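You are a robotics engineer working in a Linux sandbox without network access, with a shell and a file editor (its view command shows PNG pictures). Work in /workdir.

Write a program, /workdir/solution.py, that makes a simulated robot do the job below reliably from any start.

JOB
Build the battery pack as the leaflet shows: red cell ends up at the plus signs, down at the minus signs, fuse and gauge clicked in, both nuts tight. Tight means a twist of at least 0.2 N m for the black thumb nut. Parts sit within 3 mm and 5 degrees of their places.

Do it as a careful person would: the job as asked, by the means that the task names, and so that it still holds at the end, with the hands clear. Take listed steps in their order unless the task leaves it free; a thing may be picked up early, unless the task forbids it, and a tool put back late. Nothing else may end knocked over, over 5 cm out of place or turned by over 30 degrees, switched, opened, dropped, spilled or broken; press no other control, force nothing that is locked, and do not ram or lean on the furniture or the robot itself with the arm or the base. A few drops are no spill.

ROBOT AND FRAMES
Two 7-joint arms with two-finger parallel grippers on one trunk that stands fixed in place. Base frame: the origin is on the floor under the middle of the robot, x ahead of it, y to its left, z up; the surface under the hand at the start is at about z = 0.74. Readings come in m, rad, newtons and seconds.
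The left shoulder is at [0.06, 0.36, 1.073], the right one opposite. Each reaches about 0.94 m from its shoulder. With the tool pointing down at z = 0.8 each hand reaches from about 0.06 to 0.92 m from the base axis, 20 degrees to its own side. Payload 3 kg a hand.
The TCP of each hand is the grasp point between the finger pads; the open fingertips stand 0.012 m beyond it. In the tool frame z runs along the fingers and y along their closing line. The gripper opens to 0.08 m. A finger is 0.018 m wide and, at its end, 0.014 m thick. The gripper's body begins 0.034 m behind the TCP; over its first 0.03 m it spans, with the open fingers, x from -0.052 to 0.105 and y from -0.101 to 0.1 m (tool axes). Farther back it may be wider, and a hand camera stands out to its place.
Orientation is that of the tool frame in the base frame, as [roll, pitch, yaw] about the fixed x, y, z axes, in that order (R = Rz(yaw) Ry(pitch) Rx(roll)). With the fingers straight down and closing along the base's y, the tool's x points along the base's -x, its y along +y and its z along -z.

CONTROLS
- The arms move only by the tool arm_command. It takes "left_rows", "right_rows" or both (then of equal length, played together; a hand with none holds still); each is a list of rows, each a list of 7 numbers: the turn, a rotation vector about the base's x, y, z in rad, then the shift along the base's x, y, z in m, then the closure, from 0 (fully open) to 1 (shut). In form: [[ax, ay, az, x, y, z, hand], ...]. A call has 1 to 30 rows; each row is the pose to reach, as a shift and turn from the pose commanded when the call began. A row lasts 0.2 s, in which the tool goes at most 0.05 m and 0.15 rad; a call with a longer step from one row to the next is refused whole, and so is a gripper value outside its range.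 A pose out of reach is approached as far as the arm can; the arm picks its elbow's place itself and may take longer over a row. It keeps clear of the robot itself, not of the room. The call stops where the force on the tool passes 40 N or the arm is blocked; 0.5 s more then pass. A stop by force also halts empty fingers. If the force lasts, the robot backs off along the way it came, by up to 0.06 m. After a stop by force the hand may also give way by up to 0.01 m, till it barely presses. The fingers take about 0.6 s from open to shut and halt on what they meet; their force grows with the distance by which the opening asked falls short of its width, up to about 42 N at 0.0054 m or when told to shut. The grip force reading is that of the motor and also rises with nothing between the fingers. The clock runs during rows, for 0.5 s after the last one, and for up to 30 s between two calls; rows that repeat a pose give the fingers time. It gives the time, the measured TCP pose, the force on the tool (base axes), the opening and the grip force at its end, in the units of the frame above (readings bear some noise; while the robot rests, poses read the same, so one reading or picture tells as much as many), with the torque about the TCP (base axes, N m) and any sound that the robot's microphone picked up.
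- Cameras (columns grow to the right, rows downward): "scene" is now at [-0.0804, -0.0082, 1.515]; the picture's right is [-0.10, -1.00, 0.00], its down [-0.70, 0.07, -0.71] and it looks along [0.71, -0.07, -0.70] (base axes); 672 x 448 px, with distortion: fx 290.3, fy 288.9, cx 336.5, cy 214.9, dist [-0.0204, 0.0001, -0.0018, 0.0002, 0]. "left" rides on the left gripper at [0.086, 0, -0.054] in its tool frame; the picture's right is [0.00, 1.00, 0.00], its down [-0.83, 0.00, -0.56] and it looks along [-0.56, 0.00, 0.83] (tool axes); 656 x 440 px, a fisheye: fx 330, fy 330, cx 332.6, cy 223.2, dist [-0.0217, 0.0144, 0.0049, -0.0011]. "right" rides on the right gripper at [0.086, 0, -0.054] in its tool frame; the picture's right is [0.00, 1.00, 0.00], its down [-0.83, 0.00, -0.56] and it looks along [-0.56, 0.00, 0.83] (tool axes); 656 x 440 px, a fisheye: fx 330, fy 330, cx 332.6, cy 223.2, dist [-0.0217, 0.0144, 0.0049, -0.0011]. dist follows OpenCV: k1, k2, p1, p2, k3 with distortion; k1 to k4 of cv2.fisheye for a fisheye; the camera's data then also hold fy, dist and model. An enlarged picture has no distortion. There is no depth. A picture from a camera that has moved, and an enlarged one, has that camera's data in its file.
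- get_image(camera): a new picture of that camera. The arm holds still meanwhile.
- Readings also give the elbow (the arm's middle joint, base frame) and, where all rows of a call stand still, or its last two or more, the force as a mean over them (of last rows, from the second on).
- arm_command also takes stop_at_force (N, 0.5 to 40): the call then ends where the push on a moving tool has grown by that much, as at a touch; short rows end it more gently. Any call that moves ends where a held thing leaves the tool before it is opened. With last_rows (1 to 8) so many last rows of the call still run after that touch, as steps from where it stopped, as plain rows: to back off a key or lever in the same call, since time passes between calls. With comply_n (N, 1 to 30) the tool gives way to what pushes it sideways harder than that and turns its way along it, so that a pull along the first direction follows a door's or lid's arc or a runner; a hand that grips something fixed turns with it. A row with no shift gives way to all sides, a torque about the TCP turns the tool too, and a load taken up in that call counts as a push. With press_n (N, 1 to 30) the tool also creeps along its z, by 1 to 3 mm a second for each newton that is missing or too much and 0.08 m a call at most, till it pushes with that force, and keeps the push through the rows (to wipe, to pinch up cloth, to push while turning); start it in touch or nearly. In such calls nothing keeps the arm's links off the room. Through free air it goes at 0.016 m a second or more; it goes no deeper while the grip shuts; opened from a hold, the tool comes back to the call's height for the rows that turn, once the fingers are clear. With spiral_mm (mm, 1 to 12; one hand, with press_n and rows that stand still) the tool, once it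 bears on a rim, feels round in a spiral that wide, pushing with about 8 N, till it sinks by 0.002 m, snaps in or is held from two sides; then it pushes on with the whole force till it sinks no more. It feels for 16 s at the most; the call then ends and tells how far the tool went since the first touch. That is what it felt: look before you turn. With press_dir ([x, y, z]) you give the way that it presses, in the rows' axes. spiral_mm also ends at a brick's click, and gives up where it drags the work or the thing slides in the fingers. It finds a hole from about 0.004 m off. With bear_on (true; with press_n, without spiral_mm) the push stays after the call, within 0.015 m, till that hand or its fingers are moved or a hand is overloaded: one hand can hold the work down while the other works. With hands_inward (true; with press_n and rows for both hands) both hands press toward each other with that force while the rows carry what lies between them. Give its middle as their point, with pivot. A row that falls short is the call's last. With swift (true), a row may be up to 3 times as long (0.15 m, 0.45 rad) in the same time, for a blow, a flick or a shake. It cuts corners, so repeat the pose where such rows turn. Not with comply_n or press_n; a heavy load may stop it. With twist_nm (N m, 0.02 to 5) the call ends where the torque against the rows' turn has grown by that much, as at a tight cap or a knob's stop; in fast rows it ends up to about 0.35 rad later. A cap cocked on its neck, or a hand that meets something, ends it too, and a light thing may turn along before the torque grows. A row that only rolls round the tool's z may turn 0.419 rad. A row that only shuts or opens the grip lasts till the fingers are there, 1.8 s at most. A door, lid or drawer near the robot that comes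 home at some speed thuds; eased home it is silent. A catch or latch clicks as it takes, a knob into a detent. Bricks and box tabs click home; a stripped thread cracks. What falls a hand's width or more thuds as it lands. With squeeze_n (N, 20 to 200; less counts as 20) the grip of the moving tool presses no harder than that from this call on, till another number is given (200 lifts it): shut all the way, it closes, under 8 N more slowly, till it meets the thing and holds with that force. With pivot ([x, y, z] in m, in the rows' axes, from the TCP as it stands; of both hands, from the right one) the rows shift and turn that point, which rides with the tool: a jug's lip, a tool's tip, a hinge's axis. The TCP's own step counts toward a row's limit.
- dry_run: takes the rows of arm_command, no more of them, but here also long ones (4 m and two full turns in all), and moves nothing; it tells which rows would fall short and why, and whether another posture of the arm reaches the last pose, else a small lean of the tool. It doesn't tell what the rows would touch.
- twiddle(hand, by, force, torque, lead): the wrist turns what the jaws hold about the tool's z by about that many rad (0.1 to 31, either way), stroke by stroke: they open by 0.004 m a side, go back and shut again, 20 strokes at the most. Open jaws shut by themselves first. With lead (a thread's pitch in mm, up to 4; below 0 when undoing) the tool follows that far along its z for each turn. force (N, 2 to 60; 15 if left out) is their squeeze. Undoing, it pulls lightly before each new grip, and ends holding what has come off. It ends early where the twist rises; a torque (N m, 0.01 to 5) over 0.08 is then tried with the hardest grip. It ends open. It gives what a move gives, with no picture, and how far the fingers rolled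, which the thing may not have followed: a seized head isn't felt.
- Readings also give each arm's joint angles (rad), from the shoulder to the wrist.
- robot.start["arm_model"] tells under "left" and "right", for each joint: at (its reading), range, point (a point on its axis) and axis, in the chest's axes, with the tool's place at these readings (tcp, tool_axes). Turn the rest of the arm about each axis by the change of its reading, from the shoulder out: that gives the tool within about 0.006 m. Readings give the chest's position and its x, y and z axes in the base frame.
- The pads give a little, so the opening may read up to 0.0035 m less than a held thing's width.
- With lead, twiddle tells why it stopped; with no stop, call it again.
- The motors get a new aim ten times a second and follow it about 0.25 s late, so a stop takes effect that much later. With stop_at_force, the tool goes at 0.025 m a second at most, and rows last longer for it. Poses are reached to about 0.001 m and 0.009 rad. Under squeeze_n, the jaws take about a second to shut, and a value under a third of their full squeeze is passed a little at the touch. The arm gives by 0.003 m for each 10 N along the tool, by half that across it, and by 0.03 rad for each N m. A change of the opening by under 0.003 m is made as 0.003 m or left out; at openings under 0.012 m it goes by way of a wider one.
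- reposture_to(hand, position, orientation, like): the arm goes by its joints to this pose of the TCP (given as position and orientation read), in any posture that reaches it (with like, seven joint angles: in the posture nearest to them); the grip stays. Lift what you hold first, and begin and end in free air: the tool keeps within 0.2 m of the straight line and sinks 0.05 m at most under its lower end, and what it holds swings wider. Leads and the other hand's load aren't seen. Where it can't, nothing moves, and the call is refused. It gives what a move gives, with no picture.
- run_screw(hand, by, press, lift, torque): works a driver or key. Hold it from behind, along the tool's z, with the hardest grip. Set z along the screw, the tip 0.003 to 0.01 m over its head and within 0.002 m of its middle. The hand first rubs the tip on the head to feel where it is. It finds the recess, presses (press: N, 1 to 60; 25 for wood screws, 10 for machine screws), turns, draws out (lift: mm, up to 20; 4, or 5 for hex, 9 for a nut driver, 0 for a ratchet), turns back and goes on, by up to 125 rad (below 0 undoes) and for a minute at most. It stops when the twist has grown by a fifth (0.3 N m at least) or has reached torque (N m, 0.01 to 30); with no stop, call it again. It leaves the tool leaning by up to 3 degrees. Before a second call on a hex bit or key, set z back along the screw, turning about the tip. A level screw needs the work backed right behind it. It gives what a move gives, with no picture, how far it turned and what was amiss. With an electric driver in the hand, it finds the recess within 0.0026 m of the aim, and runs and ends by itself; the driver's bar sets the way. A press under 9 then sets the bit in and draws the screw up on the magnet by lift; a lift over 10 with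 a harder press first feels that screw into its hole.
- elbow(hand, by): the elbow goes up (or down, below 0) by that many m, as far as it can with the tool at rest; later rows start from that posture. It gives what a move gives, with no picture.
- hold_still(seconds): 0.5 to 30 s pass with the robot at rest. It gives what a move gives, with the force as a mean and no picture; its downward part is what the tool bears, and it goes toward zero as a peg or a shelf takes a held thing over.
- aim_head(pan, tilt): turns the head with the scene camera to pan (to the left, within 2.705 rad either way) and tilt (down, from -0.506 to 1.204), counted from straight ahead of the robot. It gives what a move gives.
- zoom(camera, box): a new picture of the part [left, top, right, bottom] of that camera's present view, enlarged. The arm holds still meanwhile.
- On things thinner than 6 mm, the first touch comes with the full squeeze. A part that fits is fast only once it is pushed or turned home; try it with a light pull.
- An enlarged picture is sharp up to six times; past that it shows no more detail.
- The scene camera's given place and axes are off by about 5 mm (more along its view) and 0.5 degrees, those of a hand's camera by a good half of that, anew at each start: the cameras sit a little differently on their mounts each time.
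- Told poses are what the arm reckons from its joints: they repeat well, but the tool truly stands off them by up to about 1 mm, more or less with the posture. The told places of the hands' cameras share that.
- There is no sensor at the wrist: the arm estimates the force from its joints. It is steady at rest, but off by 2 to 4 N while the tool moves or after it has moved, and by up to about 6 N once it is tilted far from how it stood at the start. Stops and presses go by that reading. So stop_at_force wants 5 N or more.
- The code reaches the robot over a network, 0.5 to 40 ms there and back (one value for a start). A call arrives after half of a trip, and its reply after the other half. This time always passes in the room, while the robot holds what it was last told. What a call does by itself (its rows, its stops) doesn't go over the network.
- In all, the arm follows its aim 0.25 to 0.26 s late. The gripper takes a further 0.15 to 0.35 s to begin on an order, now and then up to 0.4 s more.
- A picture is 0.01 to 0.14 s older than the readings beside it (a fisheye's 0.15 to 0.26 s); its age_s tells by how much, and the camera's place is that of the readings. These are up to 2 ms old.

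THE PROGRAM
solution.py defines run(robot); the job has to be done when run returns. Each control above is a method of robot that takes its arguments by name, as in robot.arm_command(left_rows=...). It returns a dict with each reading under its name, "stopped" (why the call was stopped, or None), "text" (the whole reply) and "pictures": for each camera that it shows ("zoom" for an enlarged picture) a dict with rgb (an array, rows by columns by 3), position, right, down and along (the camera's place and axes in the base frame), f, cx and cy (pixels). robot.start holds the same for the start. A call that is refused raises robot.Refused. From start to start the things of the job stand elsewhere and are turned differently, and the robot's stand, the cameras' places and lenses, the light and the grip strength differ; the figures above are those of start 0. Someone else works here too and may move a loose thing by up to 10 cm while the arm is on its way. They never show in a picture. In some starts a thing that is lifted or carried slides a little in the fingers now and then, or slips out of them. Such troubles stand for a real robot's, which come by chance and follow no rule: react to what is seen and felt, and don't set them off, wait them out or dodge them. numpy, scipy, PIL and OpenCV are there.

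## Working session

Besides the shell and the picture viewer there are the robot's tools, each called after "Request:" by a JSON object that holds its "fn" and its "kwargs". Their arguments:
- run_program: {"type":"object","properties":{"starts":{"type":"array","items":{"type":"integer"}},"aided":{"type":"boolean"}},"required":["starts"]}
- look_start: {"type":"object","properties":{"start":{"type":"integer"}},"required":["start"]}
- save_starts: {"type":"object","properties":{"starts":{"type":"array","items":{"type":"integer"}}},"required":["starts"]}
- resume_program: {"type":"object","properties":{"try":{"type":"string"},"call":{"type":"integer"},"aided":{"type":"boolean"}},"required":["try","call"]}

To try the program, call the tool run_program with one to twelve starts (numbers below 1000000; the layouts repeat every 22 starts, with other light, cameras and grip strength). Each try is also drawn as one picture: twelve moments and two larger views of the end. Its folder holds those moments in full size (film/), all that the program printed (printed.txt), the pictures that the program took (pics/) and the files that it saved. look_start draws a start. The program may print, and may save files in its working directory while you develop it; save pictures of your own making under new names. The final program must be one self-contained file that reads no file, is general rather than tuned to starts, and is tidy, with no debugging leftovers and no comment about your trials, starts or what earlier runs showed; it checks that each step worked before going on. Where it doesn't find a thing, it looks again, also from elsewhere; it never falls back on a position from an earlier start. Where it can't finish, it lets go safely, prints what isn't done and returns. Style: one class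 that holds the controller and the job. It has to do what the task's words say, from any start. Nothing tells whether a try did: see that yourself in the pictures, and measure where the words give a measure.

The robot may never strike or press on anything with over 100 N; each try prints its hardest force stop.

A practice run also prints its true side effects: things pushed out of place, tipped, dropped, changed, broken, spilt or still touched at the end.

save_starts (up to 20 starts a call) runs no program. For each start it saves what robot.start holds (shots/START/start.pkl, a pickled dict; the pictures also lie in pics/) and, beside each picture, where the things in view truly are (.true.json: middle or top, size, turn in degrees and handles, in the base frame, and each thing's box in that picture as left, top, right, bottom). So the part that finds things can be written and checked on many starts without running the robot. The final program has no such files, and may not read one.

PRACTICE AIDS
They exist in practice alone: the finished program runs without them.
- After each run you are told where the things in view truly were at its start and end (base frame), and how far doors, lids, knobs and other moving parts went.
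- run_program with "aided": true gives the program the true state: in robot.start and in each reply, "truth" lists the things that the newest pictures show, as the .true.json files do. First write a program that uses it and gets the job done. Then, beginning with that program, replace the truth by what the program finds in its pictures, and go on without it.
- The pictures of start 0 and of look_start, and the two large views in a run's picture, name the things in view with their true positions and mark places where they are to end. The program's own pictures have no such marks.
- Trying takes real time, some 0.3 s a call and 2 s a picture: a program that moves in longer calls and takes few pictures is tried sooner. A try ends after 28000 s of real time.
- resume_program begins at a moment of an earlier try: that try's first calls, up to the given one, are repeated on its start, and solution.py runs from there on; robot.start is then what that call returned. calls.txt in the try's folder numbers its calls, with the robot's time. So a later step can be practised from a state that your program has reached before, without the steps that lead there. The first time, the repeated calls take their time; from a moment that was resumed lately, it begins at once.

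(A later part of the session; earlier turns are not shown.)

```bash
cd /workdir && cat src/c_robot.py src/d_vision.py
```

```text
class PackBuilder:
    """Finds the kit with the hand cameras, plans grips round what stands in the way, and builds the pack."""

    SIDES = {"left": 1, "right": -1}
    OTHER = {"left": "right", "right": "left"}
    CORNER, CELLS = np.array([0.2, -0.95]), (1050, 1700)    # the relief's corner, and its cells of 1 mm

    def __init__(self, robot):
        self.robot, self.now = robot, robot.start
        self.models = make_models()
        self.kinds = make_kinds(self.models)
        self.finger = shape([(solid, ANY, None) for solid in FINGER])
        self.palm = shape([(solid, ANY, None) for solid in PALM[:1]], spacing=50)
        self.finger_skin = skin([solid * MM for solid in FINGER], 4.5 * MM)
        self.palm_skin = np.vstack([skin([solid * MM for solid in PALM[:4]], 10 * MM),
                                    skin([solid * MM for solid in PALM[4:]], 25 * MM)])
        for kind, facts in self.kinds.items():
            self.prepare(kind, facts)
        self.aim = {hand: self.tool(hand) for hand in self.SIDES}
        self.closure = dict.fromkeys(self.SIDES, 0.0)
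        self.lens = {hand: robot.start["pictures"][hand] for hand in self.SIDES}
        self.mount = {hand: inverse(self.tool(hand)) @ self.told_pose(self.lens[hand]) for hand in self.SIDES}
        self.skew = {hand: pose() for hand in self.SIDES}
        self.arrivals = dict.fromkeys(self.SIDES, 1)
        self.held = dict.fromkeys(self.SIDES)
        self.holder, self.scenery, self.parts, self.mat_colour = None, [], [], {}

    def prepare(self, kind, facts):
        """Keeps the grips in which the hand clears the part itself, and notes the part's measures."""
        model = self.models[kind]
        for name in facts.keys() & {"firm", "rough"}:
            frames, widths, costs = map(np.array, zip(*facts[name]))
            points = carry(frames, self.palm_skin[self.palm_skin[:, 2] > -0.06])
            clear = np.all([(points @ planes[:, :3].T + planes[:, 3]).max(2).min(1) > 3 * MM
                            for planes in model["planes"][:2]], 0)
            facts[name] = dict(frames=frames[clear], widths=widths[clear], costs=costs[clear])
        facts["spins"] = spun(np.arange(facts["turns"]) * 360 / facts["turns"])
        facts["skin"] = skin([corners[::1 + len(corners) // 24] for corners in model["corners"]], 10 * MM)
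        facts["middle"] = (model["extent"].min(0) + model["extent"].max(0)) / 2
        facts["radius"] = np.linalg.norm(model["extent"] - facts["middle"], axis=1).max()

    # ------------------------------------------------------------ the robot

    def call(self, control, **arguments):
        reply = getattr(self.robot, control)(**arguments)
        if "left_position" in reply:
            self.now = reply
        return reply

    def tool(self, hand):
        return pose(self.now[hand + "_position"], Rotation.from_euler("xyz", self.now[hand + "_orientation"]).as_matrix())

    def opening(self, hand):
        return self.now[hand + "_width"]

    def force(self, hand):
        return np.array(self.now[hand + "_ft_force"])

    def shoulder(self, hand):
        return np.array([0.06, 0.36 * self.SIDES[hand], 1.073])

    def rows(self, hand, poses):
        start = self.aim[hand]
        return [[*map(float, turn_of(goal[:3, :3] @ start[:3, :3].T)), *map(float, goal[:3, 3] - start[:3, 3]),
                 self.closure[hand]] for goal in poses]

    def play(self, hand, poses, **options):
        """Takes the tool through these poses, one a row; returns why it was stopped, or None."""
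        poses = list(poses)
        while poses:
            turned = np.linalg.norm(turn_of(np.array(poses[:30])[:, :3, :3] @ self.aim[hand][:3, :3].T), axis=1)
            count = max(1, np.argmax(np.append(turned > 2.8, True)))
            reply = self.call("arm_command", **{hand + "_rows": self.rows(hand, poses[:count])}, **options)
            self.aim[hand], poses = poses[count - 1], poses[count:]
            miss = inverse(self.aim[hand]) @ self.tool(hand)
            give = (3 + 0.4 * np.linalg.norm(self.force(hand))) * MM
            if reply["stopped"] or "press_n" in options or np.linalg.norm(miss[:3, 3]) > give \
                    or np.linalg.norm(turn_of(miss)) > 0.04:
                self.aim[hand], self.arrivals[hand] = self.tool(hand), 0 if "press_n" in options else 2
            if reply["stopped"]:
                return reply["stopped"]
        return None

    def settle(self, hand):
        """In free air the readings scatter about the commanded pose, so their mean tells where that is."""
        self.arrivals[hand] += 1
        miss = inverse(self.aim[hand]) @ self.tool(hand)
        share = 1 / self.arrivals[hand]
        self.aim[hand] = self.aim[hand] @ pose(share * miss[:3, 3], turn(share * turn_of(miss)))

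    def straight(self, start, goal, step=0.04):
        """The poses of a straight move."""
        shift, angle = goal[:3, 3] - start[:3, 3], turn_of(goal[:3, :3] @ start[:3, :3].T)
        count = int(max(np.linalg.norm(shift) / step, np.linalg.norm(angle) / 0.13)) + 1
        shares = np.arange(1, count + 1)[:, None] / count
        return list(pose(start[:3, 3] + shares * shift, turn(shares * angle) @ start[:3, :3]))

    def glide(self, hand, goal, step=0.04, rest=0, **options):
        return self.play(hand, self.straight(self.aim[hand], goal, step) + [goal] * rest, **options)

    def set_jaws(self, hand, opening):
        self.closure[hand] = float(np.clip(1 - opening / 0.08, 0, 1))
        self.play(hand, [self.aim[hand]])

    @staticmethod
    def told_pose(picture):
        left, _, right = np.linalg.svd(np.array([picture["right"], picture["down"], picture["along"]]).T)
        return pose(picture["position"], left @ right)

    def eye(self, hand, tools):
        return tools @ self.mount[hand] @ self.skew[hand]

    def snap(self, hand, point, radius):
        """An undistorted picture of what lies within radius of point."""
        lens, local = self.lens[hand], carry(inverse(self.eye(hand, self.tool(hand))), point)
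        size = np.array(lens["rgb"].shape[1::-1], float)
        centre = [lens["cx"], lens["cy"]] + lens["f"] * unit(local[:2]) * np.arccos(unit(local)[2])
        half = np.clip(lens["f"] * np.arctan(radius / np.linalg.norm(local)), 45, size[1] / 2 - 1)
        centre = np.clip(centre, half, size - half)
        picture = self.call("zoom", camera=hand, box=[*map(float, centre - half), *map(float, centre + half)])
        return self.view_of(hand, picture["pictures"]["zoom"])

    def view_of(self, hand, picture):
        told, tool = self.told_pose(picture), self.tool(hand)
        fingers = [(self.finger, tool @ side @ pose(Y * self.opening(hand) / 2)) for side in spun([0, 180])]
        return dict(hand=hand, told=told, pose=told @ self.skew[hand], tool=tool, f=picture["f"],
                    centre=np.array([picture["cx"], picture["cy"]]), screens=fingers + [(self.palm, tool)],
                    log=np.log(picture["rgb"].astype(np.float32) + 12))

    # ------------------------------------------------------------ reach and clearance

    def strain(self, hand, tools, margin=6 * MM):
        """How ill the arm takes each of these tool poses with its elbow up; infinite if it can't."""
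        along = tools[:, :3, 2]
        flange = tools[:, :3, 3] - 0.207 * along - self.shoulder(hand)
        offset = 0 * along
        for _ in range(4):
            wrist = flange - 0.088 * offset
            span, outward = np.linalg.norm(wrist, axis=1), unit(wrist * [1, 1, 0])
            pitch = (np.arccos(np.clip((span ** 2 + 0.0476) / (0.7856 * span), -1, 1))
                     - np.arcsin(wrist[:, 2] / span) + 0.2116)
            forearm = outward * np.cos(pitch)[:, None] - np.outer(np.sin(pitch), Z)
            normal, hinge = np.cross(Z, outward), np.cross(forearm, along)
            bend = (hinge * normal).sum(1)
            hinge = unit(hinge * np.sign(bend)[:, None] + 0.15 * normal)
            offset = unit(np.cross(along, hinge))
        spare = 0.7194 - np.linalg.norm(flange - 0.088 * offset, axis=1)
        roll = np.arccos(np.clip((hinge * normal).sum(1), -1, 1))
        twist = np.arctan2(-(offset * tools[:, :3, 1]).sum(1), -(offset * tools[:, :3, 0]).sum(1))
        twist = wrapped(twist + self.SIDES[hand] * 45 * DEG)
        cost = (np.maximum(0, (22 * MM - spare) / (16 * MM)) ** 2 + 0.5 * (roll / (60 * DEG)) ** 2
                + 0.3 * (twist / (150 * DEG)) ** 4)
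        return np.where((spare > margin) & (bend > -0.3) & (roll < 70 * DEG) & (abs(twist) < 152 * DEG), cost, np.inf)

    def raise_relief(self, heights, model, place):
        """Raises the heights to the top of a model."""
        for corners in model["corners"]:
            corners = carry(place, corners)
            planes = np.unique(ConvexHull(corners).equations.round(5), axis=0)
            planes[:, 3] -= 0.5 * MM * np.linalg.norm(planes[:, :2], axis=1)
            low = np.clip((corners[:, :2].min(0) - self.CORNER) / MM - 1, 0, self.CELLS).astype(int)
            high = np.clip((corners[:, :2].max(0) - self.CORNER) / MM + 3, 0, self.CELLS).astype(int)
            x, y = (self.CORNER[k] + MM * np.arange(low[k], high[k]) for k in (0, 1))
            top, bottom = np.full((len(x), len(y)), np.inf), np.full((len(x), len(y)), -np.inf)
            for a, b, c, d in planes:
                level = -(a * x[:, None] + b * y + d) / (c if abs(c) > 1e-6 else 1e-6)
                top, bottom = (top, np.maximum(bottom, level)) if c < -1e-6 else (np.minimum(top, level), bottom)
            patch = heights[low[0]:high[0], low[1]:high[1]]
            patch[:] = np.maximum(patch, np.where(top >= bottom, np.minimum(top, corners[:, 2].max()), 0))

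    def relief(self, without=(), extra=()):
        """Maps of the height of all that stands on the table, widened by nothing, 1, 5 and 14 mm."""
        heights = self.ground.copy()
        for model, place in [(self.models[part["kind"]], part["place"]) for part in self.parts
                             if not any(part is other for other in without)] + list(extra):
            self.raise_relief(heights, model, place)
        return {reach: cv2.dilate(heights, cv2.getStructuringElement(cv2.MORPH_ELLIPSE, (2 * reach + 1,) * 2))
                for reach in (0, 1, 5, 14)}

    def height(self, heights, points):
        index = np.clip((points[..., :2] - self.CORNER) / MM + 0.5, 0, np.subtract(self.CELLS, 1)).astype(int)
        return heights[index[..., 0], index[..., 1]]

    def gap(self, heights, frames, points):
        """For each frame, the least height of these points in it over a map."""
        world = carry(frames, points)
        return (world[..., 2] - self.height(heights, world)).min(-1)

    def finger_points(self, openings):
        one = self.finger_skin + np.multiply.outer(openings, Y / 2)[..., None, :]
        return np.concatenate([one, one * [1, -1, 1]], -2)

    def crowding(self, relief, tools, openings):
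        """How near the hand comes to things at each of these poses; infinite if it touches them."""
        cost = np.zeros(len(tools))
        for chunk in np.array_split(np.arange(len(tools)), len(tools) // 500 + 1):
            for palm, reach, least, price in ((False, 1, 0.2, np.inf), (True, 5, 2, np.inf), (False, 5, 0, 0.7),
                                              (True, 14, 6, 0.5)):
                chunk = chunk[np.isfinite(cost[chunk])]
                points = self.palm_skin if palm else self.finger_points(openings[chunk])
                cost[chunk[self.gap(relief[reach], tools[chunk], points) < least * MM]] += price
        return cost

    # ------------------------------------------------------------ moving through the room

    def route(self, hand, goal, relief, opening, start=None):
        """Poses that lead up from the start, over all that is in the way and down to the goal; None if none do."""
        start = self.aim[hand] if start is None else start
        points = np.vstack([self.finger_points(opening), self.palm_skin])
        if self.held[hand]:
            part, grip = self.held[hand]
            points = np.vstack([points, carry(inverse(grip), self.kinds[part["kind"]]["skin"])])
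        swings, yaws = zip(*map(swing_and_yaw, (start, goal)))
        middles = [np.arctan2(*(end[:3, 3] - self.shoulder(hand))[1::-1]) - self.SIDES[hand] * 45 * DEG
                   for end in (start, goal)]
        yaws = [middle + wrapped(yaw - middle) for yaw, middle in zip(yaws, middles)]
        share = np.linspace(0, 1, 61)
        bump = np.minimum(1, 4 * np.minimum(share, 1 - share))
        near = np.linalg.norm(goal[:2, 3] - start[:2, 3]) < 0.05 and abs(yaws[1] - yaws[0]) < 0.5
        for pull, righting in ((0, 0), (0.04, 0), (0.09, 0), (0.09, 0.7), (0.16, 0), (0.16, 0.7), (0.25, 0.7)):
            places = start[:3, 3] + np.outer(share, goal[:3, 3] - start[:3, 3])
            places += (pull * bump)[:, None] * unit((self.shoulder(hand) - places) * [1, 0.5, 0])
            swing = (swings[0] + np.outer(share, swings[1] - swings[0])) * (1 - righting * bump)[:, None]
            path = pose(places, attitude(swing, yaws[0] + share * (yaws[1] - yaws[0])))
            lift = 10 * MM - self.gap(relief[14], path, points)
            if not near:
                lift = np.maximum(lift, MAT_TOP + 0.075 - carry(path, points)[..., 2].min(1))
            path[:, 2, 3] = self.envelope(share, places[:, 2] + np.maximum(lift, 0))
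            if path[:, 2, 3].max() < max(start[2, 3], goal[2, 3], 0.97) + 0.03 \
                    and np.isfinite(self.strain(hand, path[2:-2], 2 * MM)).all():
                steps = np.maximum(np.linalg.norm(np.diff(path[:, :3, 3], axis=0), axis=1) / 0.042, np.linalg.norm(
                    turn_of(path[1:, :3, :3] @ path[:-1, :3, :3].transpose(0, 2, 1)), axis=1) / 0.13)
                length = np.append(0, np.cumsum(steps + 1e-6))
                marks = np.interp(np.linspace(0, length[-1], int(length[-1]) + 2)[1:], length, np.arange(61))
                index = np.minimum(marks.astype(int), 59)
                over = [nudged(path[k], (mark - k) * np.append(path[k + 1, :3, 3] - path[k, :3, 3], turn_of(
                    path[k + 1, :3, :3] @ path[k, :3, :3].T))) for k, mark in zip(index, marks)]
                up = self.straight(start, path[0]) + [path[0]] if path[0, 2, 3] > start[2, 3] + MM else []
                down = [path[-1]] + self.straight(path[-1], goal) if path[-1, 2, 3] > goal[2, 3] + MM else []
                return up + over + down
        return None

    @staticmethod
    def envelope(share, heights):
        """The lowest arch that lies over all the heights."""
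        hull = ConvexHull(np.stack([np.append(share, [0, 1]), np.append(heights, [0, 0])], 1))
        index = np.sort(hull.vertices[hull.vertices < len(share)])
        return np.interp(share, share[index], heights[index])

    def home(self, hand):
        return pose((0.42, 0.42 * self.SIDES[hand], 1.03), DOWN)

    def travel(self, hand, goal, opening=None):
        """Moves a hand, and what it holds, to a pose in free air; the other hand gets out of the way first."""
        other = self.OTHER[hand]
        if np.linalg.norm(goal - self.home(hand)) > 1e-6 and np.linalg.norm(self.aim[other] - self.home(other)) > 0.05:
            self.travel(other, self.home(other))
        relief = self.relief([self.held[hand][0]] if self.held[hand] else [])
        widest = max(self.opening(hand), opening or 0)
        poses = self.route(hand, goal, relief, widest)
        if poses is None:
            legs = [self.route(hand, self.home(hand), relief, widest),
                    self.route(hand, goal, relief, widest, self.home(hand))]
            if None in legs:
                raise RuntimeError(f"no way for the {hand} hand")
            poses = legs[0] + legs[1]
        if opening is not None:
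            self.closure[hand] = float(np.clip(1 - opening / 0.08, 0, 1))
        stop = self.play(hand, poses + [goal] * 2)
        if stop:
            raise RuntimeError(f"the {hand} hand was stopped on its way: {stop}")
        if np.linalg.norm(self.tool(hand)[:3, 3] - goal[:3, 3]) > 12 * MM:
            raise RuntimeError(f"the {hand} hand fell short")
        self.settle(hand)

    def viewpoints(self, hand, point, distance, relief):
        """Tool poses from which the hand's camera looks at a point, with their costs."""
        yaw, pitch = (grid.ravel() for grid in np.meshgrid(np.arange(-180, 180, 15) * DEG,
                                                           np.arange(-24, 33, 8) * DEG))
        tools = pose(axes=turn(np.outer(yaw, Z)) @ turn(np.outer(-pitch, Y)) @ DOWN)
        eyes = self.eye(hand, tools)
        tools = shifted(tools, point - distance * unit(eyes[:, :3, 2] - 0.12 * eyes[:, :3, 1]) - eyes[:, :3, 3])
        cost = self.strain(hand, tools, 10 * MM)
        points = np.vstack([self.finger_points(0.08), self.palm_skin])
        lowest = carry(tools, points)[..., 2].min(1)
        cost[(self.gap(relief[14], tools, points) < 15 * MM) | (lowest < MAT_TOP + 0.075)] = np.inf
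        turned = np.linalg.norm(turn_of(tools[:, :3, :3] @ self.aim[hand][:3, :3].T), axis=1)
        return tools, cost + 0.15 * turned

    def look_from(self, hand, point, radius, distance, sight):
        """A picture of a point, seen as nearly along sight as the arm allows; None if it can't be seen."""
        tools, cost = self.viewpoints(hand, point, distance, self.relief())
        cost += 6 * np.linalg.norm(unit(point - self.eye(hand, tools)[:, :3, 3]) - unit(np.array(sight)), axis=1)
        if not np.isfinite(cost.min()):
            return None
        self.travel(hand, tools[cost.argmin()], 0.08)
        return self.snap(hand, point, radius)

    # ------------------------------------------------------------ fitting models to pictures

    @staticmethod
    def pixels(view, points):
        local = carry(inverse(view["pose"]), points)
        return local[..., :2] / np.maximum(local[..., 2:], 1e-3) * view["f"] + view["centre"]

    @staticmethod
    def crossings(planes, eye, points):
        """Where the rays from the eye (0) through the points (1) enter and leave a convex solid."""
        slope = (points - eye) @ planes[:, :3].T
        reach = -(planes[:, :3] @ eye + planes[:, 3] + 0.06 * MM) / np.where(abs(slope) < 1e-12, 1e-12, slope)
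        return (np.where(slope <= -1e-12, reach, -np.inf).max(1),
                np.where(slope > -1e-12, reach, np.inf).min(1))

    def outline(self, model, place, view, others=(), least=0.0):
        """The model's edge samples that the view shows, with their pixels, normals and colour mixes.

        Details narrower than least, or than a few pixels, are left out."""
        eye = carry(inverse(place), view["pose"][:3, 3])
        scale = view["f"] / np.linalg.norm(eye)
        sight = unit(eye - model["point"])
        one, two = (sight * model["face1"]).sum(1), (sight * model["face2"]).sum(1)
        on_rim = (one * two <= 0) & (model["rim"] >= 0)
        mix = np.where(on_rim, model["rim"], np.where(np.minimum(one, two) > 0.2, model["crease"], -1))
        index = np.flatnonzero((mix >= 0) & (model["girth"] > max(least, 3 / scale)))
        points, mix, shown = model["point"][index], mix[index], np.ones(len(index), bool)
        for planes in model["planes"]:
            enter, leave = self.crossings(planes, eye, points)
            shown &= (enter >= leave) | (enter >= 1) | (leave <= 0)
            mix[(enter < leave) & (enter >= 1) & on_rim[index]] = ANY
        world, own = carry(place, points), shown.copy()
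        for other, where in [*others, *view["screens"]]:
            back = inverse(where)
            for planes in other["planes"]:
                enter, leave = self.crossings(planes, carry(back, view["pose"][:3, 3]), carry(back, world))
                shown &= (enter >= leave) | (enter >= 0.99) | (leave <= 0)
        pixel = self.pixels(view, world)
        along = self.pixels(view, carry(place, points + MM * model["tangent"][index])) - pixel
        outward = self.pixels(view, carry(place, points + 0.1 * MM * unit(model["out"][index]))) - pixel
        normal = unit(along[:, ::-1] * [1, -1])
        normal *= np.sign((normal * outward).sum(1))[:, None]
        shown &= ((pixel > 3) & (pixel < np.array(view["log"].shape[1::-1]) - 4)).all(1)
        weight = model["weight"][index] * np.minimum(1, np.linalg.norm(along, axis=1) / (scale * MM)) ** 2
        return dict(point=points[shown], pixel=pixel[shown], normal=normal[shown], mix=mix[shown],
                    weight=weight[shown], scale=scale, seen=weight[shown].sum() / (weight[own].sum() + 1e-9))

    @staticmethod
    def seek_edges(view, line, reach):
        """Adds to each sample the three best edges within reach pixels along its normal."""
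        steps = np.arange(-int(reach) - 3, int(reach) + 4)
        along = line["normal"][:, ::-1] * [1, -1]
        profile = 0
        for aside in (-1.5, 0, 1.5):
            at = ((line["pixel"] + aside * along)[:, None] + steps[:, None] * line["normal"][:, None])
            at = at.astype(np.float32)
            profile = profile + cv2.remap(view["log"], at[..., 0], at[..., 1], cv2.INTER_LINEAR,
                                          borderMode=cv2.BORDER_REPLICATE) / 3
        fall = -ndimage.gaussian_filter1d(profile, 1.0, axis=1, order=1, mode="nearest")
        plain = np.linalg.norm(ndimage.gaussian_filter1d(np.exp(profile), 1.0, axis=1, order=1, mode="nearest"),
                               axis=2)
        strength = np.where((line["mix"] == ANY)[:, None], 0.6 * np.linalg.norm(fall, axis=2),
                            np.einsum("nsc,nc->ns", fall, MIXES[line["mix"]]))
        peak = np.zeros_like(strength)
        peak[:, 2:-2] = np.where((strength >= ndimage.maximum_filter1d(strength, 3, axis=1))
                                 & (strength > 0.02), strength, 0)[:, 2:-2]
        rows = np.arange(len(peak))[:, None]
        best = np.argsort(-peak, axis=1)[:, :3]
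        value = peak[rows, best]
        best = np.clip(best, 2, len(steps) - 3)
        best += np.argmax([plain[rows, best + k] for k in (-1, 0, 1)], axis=0) - 1
        before, here, after = (plain[rows, best + k] for k in (-1, 0, 1))
        offset = np.clip(0.5 * (after - before) / np.maximum(2 * here - before - after, 1e-6), -1, 1)
        line["found"] = np.where(value > 0.25 * value[:, :1], steps[best] + offset, np.inf)
        line["trust"] = np.minimum(1, value / 0.06)

    def adjust(self, scene, spread, reaches, start=None):
        """Finds the numbers for which the (model, place, view, others) of scene(numbers) match their pictures.

        spread tells how far each number may be from zero, reaches how far edges are sought in each round.
        Returns the numbers and the share of the expected edges that was found."""
        numbers = np.zeros(len(spread)) if start is None else np.array(start, float)
        share = 0.0
        for reach in reaches:
            lines = [self.outline(*sight, least=0.7 * reach) for sight in scene(numbers)]
            used = [k for k, line in enumerate(lines) if len(line["point"]) > 3]
            if not used:
                return numbers, 0.0
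            for k, sight in enumerate(scene(numbers)):
                if k in used:
                    self.seek_edges(sight[2], lines[k], max(2.5, reach * lines[k]["scale"]))
            found, trust, weight = (np.concatenate([lines[k][name] for k in used])
                                    for name in ("found", "trust", "weight"))
            scale = np.concatenate([np.full(len(lines[k]["point"]), lines[k]["scale"]) for k in used])

            def offsets(values):
                sights = scene(values)
                return np.concatenate([((self.pixels(sights[k][2], carry(sights[k][1], lines[k]["point"]))
                                         - lines[k]["pixel"]) * lines[k]["normal"]).sum(1) for k in used])

            origin = numbers
            slopes = np.stack([offsets(origin + 1e-5 * axis) / 1e-5 for axis in np.eye(len(spread))], 1)
            rows = np.arange(len(found))
            for tightness in (1.2, 1.0, 0.8, 0.6, 0.5):
                limit = np.maximum(1.6, tightness * reach * scale)
                misses = np.clip(found - (slopes @ (numbers - origin))[:, None], -1e3, 1e3)
                votes = trust * np.maximum(0, 1 - (misses / limit[:, None]) ** 2) ** 2
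                choice = votes.argmax(1)
                miss, vote = misses[rows, choice], votes[rows, choice]
                weighted = slopes.T * (vote * weight / (0.6 * limit) ** 2)
                numbers = numbers + np.linalg.solve(weighted @ slopes + np.diag(1 / np.square(spread)),
                                                    weighted @ miss - numbers / np.square(spread))
            share = (vote * weight).sum() / weight.sum()
        return numbers, share

    def fit(self, model, place, views, others=(), spread=(8, 8, 2, 3, 3, 10), reach=3, about=None, finest=0.3):
        """Refines a model's place from pictures; spread is in mm and degrees, reach in mm.

        Returns the place with the share of the model's edges that was found."""
        reaches = [r * MM for r in (6, 4, 3, 2, 1.4, 1, 0.6, 0.4, 0.3) if finest <= r <= reach]
        change, share = self.adjust(
            lambda values: [(model, nudged(place, values, about), view, others) for view in views],
            spreads(spread), reaches)
        return nudged(place, change, about), share

    def search(self, model, rest, view, spots, yaws, blur, others=()):
        """Scores a model at each spot by the picture's edges; returns the scores and the best place at each."""
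        scale = view["f"] / np.linalg.norm(spots.mean(0) - view["pose"][:3, 3])
        sigma = max(0.8, blur * scale)
        smooth = cv2.GaussianBlur(view["log"], (0, 0), sigma)
        slopes = np.stack([cv2.Sobel(smooth, cv2.CV_32F, *axis) for axis in ((1, 0), (0, 1))], 2) * sigma / 8
        size = np.array(smooth.shape[1::-1])
        scores, places = np.zeros(len(spots)), pose(spots)
        tiles = np.unique((spots[:, :2] - spots[:, :2].min(0)) // 0.07, axis=0, return_inverse=True)[1].ravel()
        for tile in range(tiles.max() + 1):
            index = np.flatnonzero(tiles == tile)
            middle = spots[index].mean(0)
            for turned in spun(yaws) @ rest:
                line = self.outline(model, shifted(turned, middle), view, others, 2 * blur)
                if line["weight"].sum() < 6:
                    continue
                total = np.cumsum(line["weight"])
                some = np.searchsorted(total, np.linspace(0, total[-1], 91)[:-1] + 1e-6)
                pixel = self.pixels(view, spots[index, None] + carry(turned, line["point"][some]))
                column, row = np.clip(pixel + 0.5, 0, size - 1).astype(int).transpose(2, 0, 1)
                fall = -np.einsum("snkc,nk->snc", slopes[row, column], line["normal"][some])
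                strength = np.where(line["mix"][some] == ANY, 0.4 * np.linalg.norm(fall, axis=2),
                                    np.einsum("snc,nc->sn", fall, MIXES[line["mix"][some]]))
                score = np.tanh(strength / 0.12).mean(1)
                better = score > scores[index]
                scores[index[better]] = score[better]
                places[index[better], :3, :3] = turned[:3, :3]
        return scores, places
```

```bash
cd /workdir && cat src/e_survey.py src/f_plan.py
```

```text
    # ------------------------------------------------------------ finding the kit

    def spot(self, x, y, z=0.0):
        """A frame at this place, given in mm in the holder's frame."""
        return self.holder @ pose(np.multiply((x, y, z), MM))

    def lay_out(self):
        """Sets the things that stay in place by the holder's place, and maps their heights."""
        self.scenery = [(self.models[name], self.holder) for name in ("holder", "stands")]
        self.scenery += [(self.models["foam"], self.spot(*at)) for at in FOAMS]
        self.floor = np.full(self.CELLS, self.holder[2, 3] - 8 * MM, np.float32)
        self.raise_relief(self.floor, self.models["mat"], self.holder)
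        self.ground = self.floor.copy()
        for model, place in self.scenery + [self.leaflet]:
            self.raise_relief(self.ground, model, place)

    def find_holder(self):
        self.ground = np.full(self.CELLS, MAT_TOP + 0.12, np.float32)
        model = self.models["holder"]
        for hand, x, y in (("right", 0.75, -0.05), ("left", 0.75, 0.15), ("right", 0.75, -0.3), ("right", 0.55, 0)):
            self.travel(hand, pose((x - 0.19, y, 1.05), DOWN), 0.08)
            view = self.snap(hand, np.array([x, y, MAT_TOP]), 0.3)
            grid = np.mgrid[x - 0.18:x + 0.18:0.003, y - 0.24:y + 0.24:0.003, MAT_TOP:1].reshape(3, -1).T
            scores, places = self.search(model, pose(), view, grid, [-90], 2 * MM)
            place, share = self.fit(model, places[scores.argmax()], [view], spread=(8, 8, 5, 0.5, 0.5, 5), reach=6)
            if share > 0.55:
                self.holder = place
                self.leaflet = (shape([(np.vstack([oblong(600, 200, 0, (0, 250)), oblong(600, 150, 320, (0, 275))]),
                                        ANY, None)], spacing=50), shifted(place, -8 * MM * Z))
                return self.lay_out()
        raise RuntimeError("the holder was not found")

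    def calibrate(self, hand):
        """Finds how the hand's camera truly sits, from pictures of the holder all round."""
        model, centre, seen = self.models["holder"], pose(0.05 * Z), []
        for sight in [(1, 0, -0.8), (0.3, 1, -1), (0, 0, -1), (0.3, -1, -1)][::-self.SIDES[hand]]:
            view = self.look_from(hand, self.spot(0, 0, 45)[:3, 3], 0.1, 0.24, sight)
            if view:
                place, _ = self.fit(model, self.holder, [view], spread=(8, 8, 8, 1, 1, 2), reach=6)
                place, share = self.fit(model, place, [view], spread=(4, 4, 4, 1, 1, 1), reach=4)
                if share > 0.6:
                    seen.append((view["told"], inverse(view["pose"]) @ place @ centre))
        if len(seen) < 2:
            raise RuntimeError(f"the {hand} camera does not show the holder")
        square = shifted(spun(-90), (*self.holder[:2, 3], MAT_TOP))

        def misses(values):
            back, skew = inverse(nudged(square, values[:6]) @ centre), nudged(pose(), values[6:])
            errors = [back @ told @ skew @ found for told, found in seen]
            return np.concatenate([np.append(error[:3, 3] / (0.3 * MM), turn_of(error) / (0.1 * DEG)) for error in errors]
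                                  + [values / spreads((10, 10, 0.5, 0.05, 0.05, 0.1, 2.5, 2.5, 2.5, 0.3, 0.3, 0.3))])

        values = least_squares(misses, np.zeros(12), loss="soft_l1", f_scale=2, x_scale=MM).x
        self.holder, self.skew[hand] = nudged(square, values[:6]), nudged(pose(), values[6:])
        self.lay_out()

    def find_leaflet(self, views):
        """Finds the card that stands behind the mat, so that the hands can keep off it."""
        model, best = self.models["leaflet"], 0.5
        spots = carry(self.holder, np.mgrid[-150:150:4, 140:260:4, -6:-5].reshape(3, -1).T * MM)
        for view in views:
            scores, places = self.search(model, spun(-90), view, spots, np.arange(-14, 15, 2), 3 * MM)
            place, share = self.fit(model, places[scores.argmax()], views, spread=(8, 8, 1, 1, 1, 3), reach=6)
            if share > best:
                best, self.leaflet = share, (model, place)
        self.lay_out()

    def colour_at(self, view, points):
        pixel = self.pixels(view, points).reshape(-1, 1, 2).astype(np.float32)
        return cv2.remap(view["log"], pixel, None, cv2.INTER_LINEAR, borderValue=(np.nan,) * 3).reshape(-1, 3)

    def tinted(self, view, colour):
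        """The picture's pixels that have a colour (mix, least value, share), judged against the mat's."""
        colours = self.colour_at(view, carry(self.holder, np.mgrid[-370:370:6, -180:130:6, 0:1].reshape(3, -1).T * MM))
        colours = colours[np.isfinite(colours[:, 0])]
        if len(colours) > 1000 or view["hand"] not in self.mat_colour:
            self.mat_colour[view["hand"]] = np.median(colours, 0)
        return np.float32((view["log"] - self.mat_colour[view["hand"]]) @ np.float32(colour[0]) > colour[1])

    def footprint(self, view, items):
        """The picture's pixels that these (model, place) cover."""
        mask = np.zeros(view["log"].shape[:2], np.uint8)
        for model, place in items:
            for corners in model["corners"]:
                points = carry(place, corners)
                if carry(inverse(view["pose"]), points)[:, 2].min() > 0.01:
                    cv2.fillConvexPoly(mask, cv2.convexHull(self.pixels(view, points).round().astype(np.int32)), 1)
        return mask

    def around(self, point, but=None, reach=0.17):
        """The (model, place) of the things near a point."""
        items = self.scenery + [(self.models[part["kind"]], part["place"]) for part in self.parts if part is not but]
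        return [item for item in items if np.linalg.norm(item[1][:2, 3] - point[:2]) < reach]

    def guesses(self, kind, view, but=None):
        """Places at which a picture may show a part of this kind."""
        model, facts, guesses = self.models[kind], self.kinds[kind], []
        known = [(self.models[part["kind"]], part["place"]) for part in self.parts if part is not but]
        colour = facts["colours"][0]
        mask = self.tinted(view, colour) * (1 - self.footprint(view, view["screens"] + known + self.scenery[:1]))
        step = 4 * MM if facts["radius"] > 0.05 else 2 * MM
        eye = view["pose"][:3, 3]
        grid = np.mgrid[eye[0] - 0.4:eye[0] + 0.4:step, eye[1] - 0.4:eye[1] + 0.4:step, 0:1].reshape(3, -1).T
        grid = grid[(carry(inverse(self.holder), grid)[:, 1] > -0.23) & (self.height(self.ground, grid) < MAT_TOP + 0.03)]
        grid[:, 2] = self.height(self.floor, grid)
        for rest in facts["rests"]:
            if kind == "cell":
                guesses += [self.spot(*at, 32.5) @ rest for at in FOAMS]
            extent = carry(rest, model["extent"])
            spots, width = grid - extent[:, 2].min() * Z, np.ptp(extent, axis=0)[:2].min()
            dense = cv2.blur(mask, (int(width * view["f"] / (eye[2] - MAT_TOP)) + 1,) * 2)
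            pixel = self.pixels(view, spots + carry(rest, facts["middle"])[2] * Z)
            spots = spots[ndimage.map_coordinates(dense, pixel.T[::-1], order=0) > colour[2]]
            if not len(spots):
                continue
            arc = 360 / facts["turns"] if abs(rest[2, 2]) > 0.5 else 360
            yaws = [0] if arc < 20 else np.arange(0, arc, min(12, 1.5 * step / facts["radius"] / DEG))
            scores, places = self.search(model, rest, view, spots, yaws, 0.6 * step, known)
            for _ in range(facts["count"] + 2):
                if scores.max() < 0.25:
                    break
                place = places[scores.argmax()]
                guesses.append(place)
                if kind in ("hood", "board"):
                    guesses.append(place @ spun(180))
                scores[np.linalg.norm(spots - place[:3, 3], axis=1) < 0.6 * width] = 0
        return [guess for guess in guesses if abs(self.pixels(view, guess[:3, 3]) / mask.shape[::-1] - 0.5).max() < 0.55]

    def examine(self, kind, place, views, but=None, reach=4, coloured=True):
        """Fits a part that is at rest to the pictures; returns its place and how well it matches."""
        model, facts = self.models[kind], self.kinds[kind]
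        others = self.around(place[:3, 3], but)
        rise, tilt = (0.05, 0.05) if facts["radius"] < 0.05 and len(views) == 1 else (3, 6)
        yaw = 0.01 if kind == "cell" and abs(place[2, 2]) > 0.9 else 8
        place, share = self.fit(model, place, views, others, (6, 6, rise, tilt, tilt, yaw), reach,
                                finest=0.6 if kind == "nut" else 0.3)
        top = carry(place, model["extent"])[:, 2].max()
        taller = [(other, where) for other, where in others if carry(where, other["extent"])[:, 2].max() > top]
        inside = [self.footprint(view, [(model, place)]) * (1 - self.footprint(view, taller + view["screens"]))
                  for view in views]
        fill = min(sum((self.tinted(view, colour) * mask).sum() for view, mask in zip(views, inside)) / colour[2]
                   for colour in facts["colours"]) / (1 + sum(mask.sum() for mask in inside))
        seen = max(self.outline(model, place, view, others)["seen"] for view in views)
        if seen < 0.3 or kind == "cell" and not self.right_way_round(place, views[0]):
            return place, 0.0
        return place, share * min(1, fill if coloured else 1) * min(1, 0.5 + 0.7 * seen)

    def right_way_round(self, place, view):
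        """Whether the end of a cell that faces the camera is red just if it should be."""
        end = np.sign(carry(inverse(place), view["pose"][:3, 3])[2])
        colours = self.colour_at(view, carry(place, circle(11.4, 32.2 * end) * MM))
        return abs(place[2, 2]) < 0.9 or (np.median(colours @ MIXES[RED]) > 0.25) == (end > 0)

    def clashes(self, kind, place, but=None):
        """Whether a part at this place would lie inside another thing."""
        points = carry(place, np.vstack([self.kinds[kind]["skin"], self.kinds[kind]["middle"]]))
        for model, where in self.around(place[:3, 3], but):
            local = carry(inverse(where), points)
            if model is not self.models["foam"] and any(
                    ((local @ planes[:, :3].T + planes[:, 3]).max(1) < -3 * MM).any() for planes in model["planes"]):
                return True
        return any(part["kind"] == kind and np.linalg.norm(part["place"][:3, 3] - place[:3, 3]) < 0.015
                   for part in self.parts if part is not but)

    def missing(self):
        return [kind for kind, facts in self.kinds.items()
                if sum(part["kind"] == kind for part in self.parts) < facts["count"]]

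    def middle(self, kind, place):
        return carry(place, self.kinds[kind]["middle"])

    def look(self, point, radius, distance, sight):
        """A picture of a point by the hand on its side, or else by the other."""
        for hand in sorted(self.SIDES, key=lambda hand: -self.SIDES[hand] * point[1]):
            view = None if self.held[hand] else self.look_from(hand, point, radius, distance, sight)
            if view:
                return view
        return None

    def study(self, kind, place, but=None):
        """Looks closely from two sides; returns how the part lies there and how well that matches."""
        facts, middle = self.kinds[kind], self.middle(kind, place)
        views = [self.look(middle, facts["radius"] + 0.02, 0.2, (0.45, side, -1)) for side in (0.55, -0.55)]
        views = [view for view in views if view]
        if not views:
            return place, 0.0
        guesses = [place] + [guess for view in views for guess in self.guesses(kind, view, but)]
        best = max((self.examine(kind, guess, views, but) for guess in guesses), key=lambda finding: finding[1])
        if kind == "gauge":
            body = best[0] @ pose(6.5 * MM * Z)
            guesses = [nudged(best[0], np.append(0 * X, X * roll * DEG), body) @ half
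                       for roll in (0, 90, 180, 270) for half in spun([0, 180])]
            best = max([best] + [self.examine(kind, guess, views, but, 2) for guess in guesses],
                       key=lambda finding: finding[1])
        return best

    def scan(self, views):
        """Adds the missing parts that these pictures show; small and doubtful ones get a closer look."""
        findings = {kind: [] for kind in self.missing()}
        for kind, found in findings.items():
            for view in sorted(views, key=lambda view: -self.tinted(view, self.kinds[kind]["colours"][0]).sum()):
                if kind in self.missing():
                    reach = 6 if self.kinds[kind]["radius"] > 0.05 else 3
                    found += [self.examine(kind, guess, [view], reach=reach) for guess in self.guesses(kind, view)]
                    found.sort(key=lambda finding: -finding[1])
                    self.admit(kind, found, 0.8)
            self.admit(kind, found, 0.57)
        for kind, found in findings.items():
            tried = []
            for place, match in found:
                middle = self.middle(kind, place)
                if match > 0.2 and len(tried) < 3 and kind in self.missing() and not self.clashes(kind, place) \
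                        and all(np.linalg.norm(middle - other) > 0.02 for other in tried):
                    tried.append(middle)
                    self.admit(kind, [self.study(kind, place)], 0.45, studied=True)

    def admit(self, kind, findings, least, studied=False):
        for place, match in findings if studied or kind not in ("fuse", "gauge") else []:
            if match > least and kind in self.missing() and not self.clashes(kind, place):
                self.parts.append(dict(kind=kind, place=place, built=False, match=match, failed=[]))

    def survey(self):
        self.find_holder()
        views = []
        for hand, columns in (("right", (120, 380)), ("left", (-100, -310))):
            self.calibrate(hand)
            for column, y in ((0, 80), (1, 80), (1, -95), (0, -95)):
                views.append(self.look_from(hand, self.spot(columns[column], y, 10)[:3, 3], 0.18, 0.32, (0.3, 0, -1)))
        self.find_leaflet([view for view in views[::4] if view])
        self.scan([view for view in views if view])
        self.seek(self.holder[:3, 3])

    def seek(self, point):
        """Looks for what is missing from ever other places, beginning over this point."""
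        stations = [self.spot(x, y)[:3, 3] for x in range(-420, 500, 180) for y in (110, -30, -170)]
        stations.sort(key=lambda station: np.linalg.norm(station - point))
        looks = [(point, (0.3, side, -1)) for side in (0, 0.6, -0.6)]
        for point, sight in looks + [(station, (0.1, side, -1)) for side in (0, 0.5) for station in stations]:
            if self.missing():
                self.scan([view for view in [self.look(point, 0.15, 0.28, sight)] if view])

    # ------------------------------------------------------------ planning hops

    def handling(self, kind, grips, places, relief, rise=0.05):
        """What it costs to hold a part at each place, and the tool's pose there, by hand, place and grip."""
        tools = places[:, None, None] @ self.kinds[kind]["spins"] @ grips["frames"][:, None]
        cost = np.full((2,) + tools.shape[:3], np.inf)
        down = tools[..., 2, 2] < -0.55
        for side, hand in enumerate(self.SIDES):
            cost[side][down] = np.maximum(*(self.strain(hand, shifted(tools[down], up * Z)) for up in (0, rise)))
        some = np.isfinite(cost).any(0)
        openings = np.broadcast_to(grips["widths"][:, None] + PLAY, some.shape)
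        cost[:, some] += self.crowding(relief, tools[some], openings[some])
        place, grip = np.indices(tools.shape[:2])
        return cost.min(-1), tools[place, grip, cost.argmin(-1)]

    def taking(self, part, grips, relief):
        """Like handling, where the part lies; what has failed before costs more."""
        cost, tools = self.handling(part["kind"], grips, part["place"][None], relief)
        for tool in part["failed"]:
            cost += 2 * np.exp(-np.linalg.norm(tools - tool, axis=(-2, -1)) / 0.3)
        return cost + grips["costs"], tools

    def stages(self, kind, relief):
        """Free places on the mat, and in its foam blocks, where a part can be set down to be taken anew."""
        facts = self.kinds[kind]
        turns = self.holder @ spun(np.arange(0, 360 / facts["turns"], 30))
        level = np.uint8(abs(relief[0] - self.holder[2, 3]) < 1.5 * MM)
        spots = carry(self.holder, np.mgrid[-360:361:10, -170:121:10, 0:1].reshape(3, -1).T * MM)
        room = self.height(cv2.distanceTransform(level, cv2.DIST_L2, 5), spots) * MM
        score = np.minimum(room, facts["radius"] + 0.04) - 0.12 * np.linalg.norm(spots[:, :2] - (0.62, 0), axis=1)
        chosen = []
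        for _ in range(8):
            chosen.append(spots[score.argmax()])
            score[np.linalg.norm(spots - chosen[-1], axis=1) < 0.06] = -1
        places = np.concatenate([
            pose(np.array(chosen)[:, None] - carry(rest, self.models[kind]["extent"])[:, 2].min() * Z,
                 (turns @ rest)[:, :3, :3]).reshape(-1, 4, 4) for rest in facts.get("stands", facts["rests"])])
        on_mat = (self.height(self.floor, carry(places, facts["skin"])) > self.holder[2, 3] - 2 * MM).all(1)
        places = places[on_mat & (self.gap(relief[14], places, facts["skin"]) > -1.5 * MM)]
        empty = [at for at in FOAMS if self.height(relief[14], self.spot(*at)[:3, 3]) < self.holder[2, 3] + 0.024]
        nests = [pose(self.spot(*at, z)[:3, 3], turned[:3, :3]) @ rest
                 for (z, rest), at, turned in product(facts.get("nests", ()), empty, turns)]
        return np.concatenate([places, np.reshape(nests, (-1, 4, 4))]), np.arange(len(places) + len(nests)) >= len(places)

    def plan(self, part, goals, penalties=0.0, aside=None):
        """The best next hop of a part on its way to one of the goals; None if there is no way.

        With aside, which tells the places that may be used, the hop ends on a stage in any case."""
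        kind, facts, relief = part["kind"], self.kinds[part["kind"]], self.relief([part])
        grips = facts["firm"]
        first, takes = self.taking(part, grips, relief)
        rough = "rough" in facts and first.min() > 2 * HOP
        ends, puts = self.handling(kind, grips, goals, relief, 0.07)
        ends += np.reshape(penalties, (-1, 1))
        purposes = ["goal"] * len(goals)
        if aside or (first + ends).min() > HOP:
            stages, nests = self.stages(kind, relief)
            stops, rests = self.handling(kind, grips, stages, relief)
            onward = np.full((len(stages), 1), np.inf)
            for _ in range(3):
                ending = np.concatenate([ends, stops + onward], 1).min(1, keepdims=True)
                onward = HOP + (stops + grips["costs"] + ending).min((0, 2))[:, None]
            if aside:
                onward = np.where(aside(stages)[:, None], np.minimum(onward, 30), np.inf)
            if rough:
                grips, onward[nests] = facts["rough"], np.inf
                first, takes = self.taking(part, grips, relief)
                stops, rests = self.handling(kind, grips, stages, relief)
            direct = not (aside or rough)
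            purposes = purposes * direct + ["nest" if nest else "stage" for nest in nests]
            ends = np.concatenate([ends] * direct + [stops + onward], 1)
            puts = np.concatenate([puts] * direct + [rests], 1)
        total = first + ends
        if not np.isfinite(total).any():
            return None
        side, place, grip = np.unravel_index(total.argmin(), total.shape)
        return dict(part=part, hand=list(self.SIDES)[side], width=grips["widths"][grip], rough=rough, cost=total.min(),
                    take=takes[side, 0, grip], put=puts[side, place, grip], purpose=purposes[place])
```

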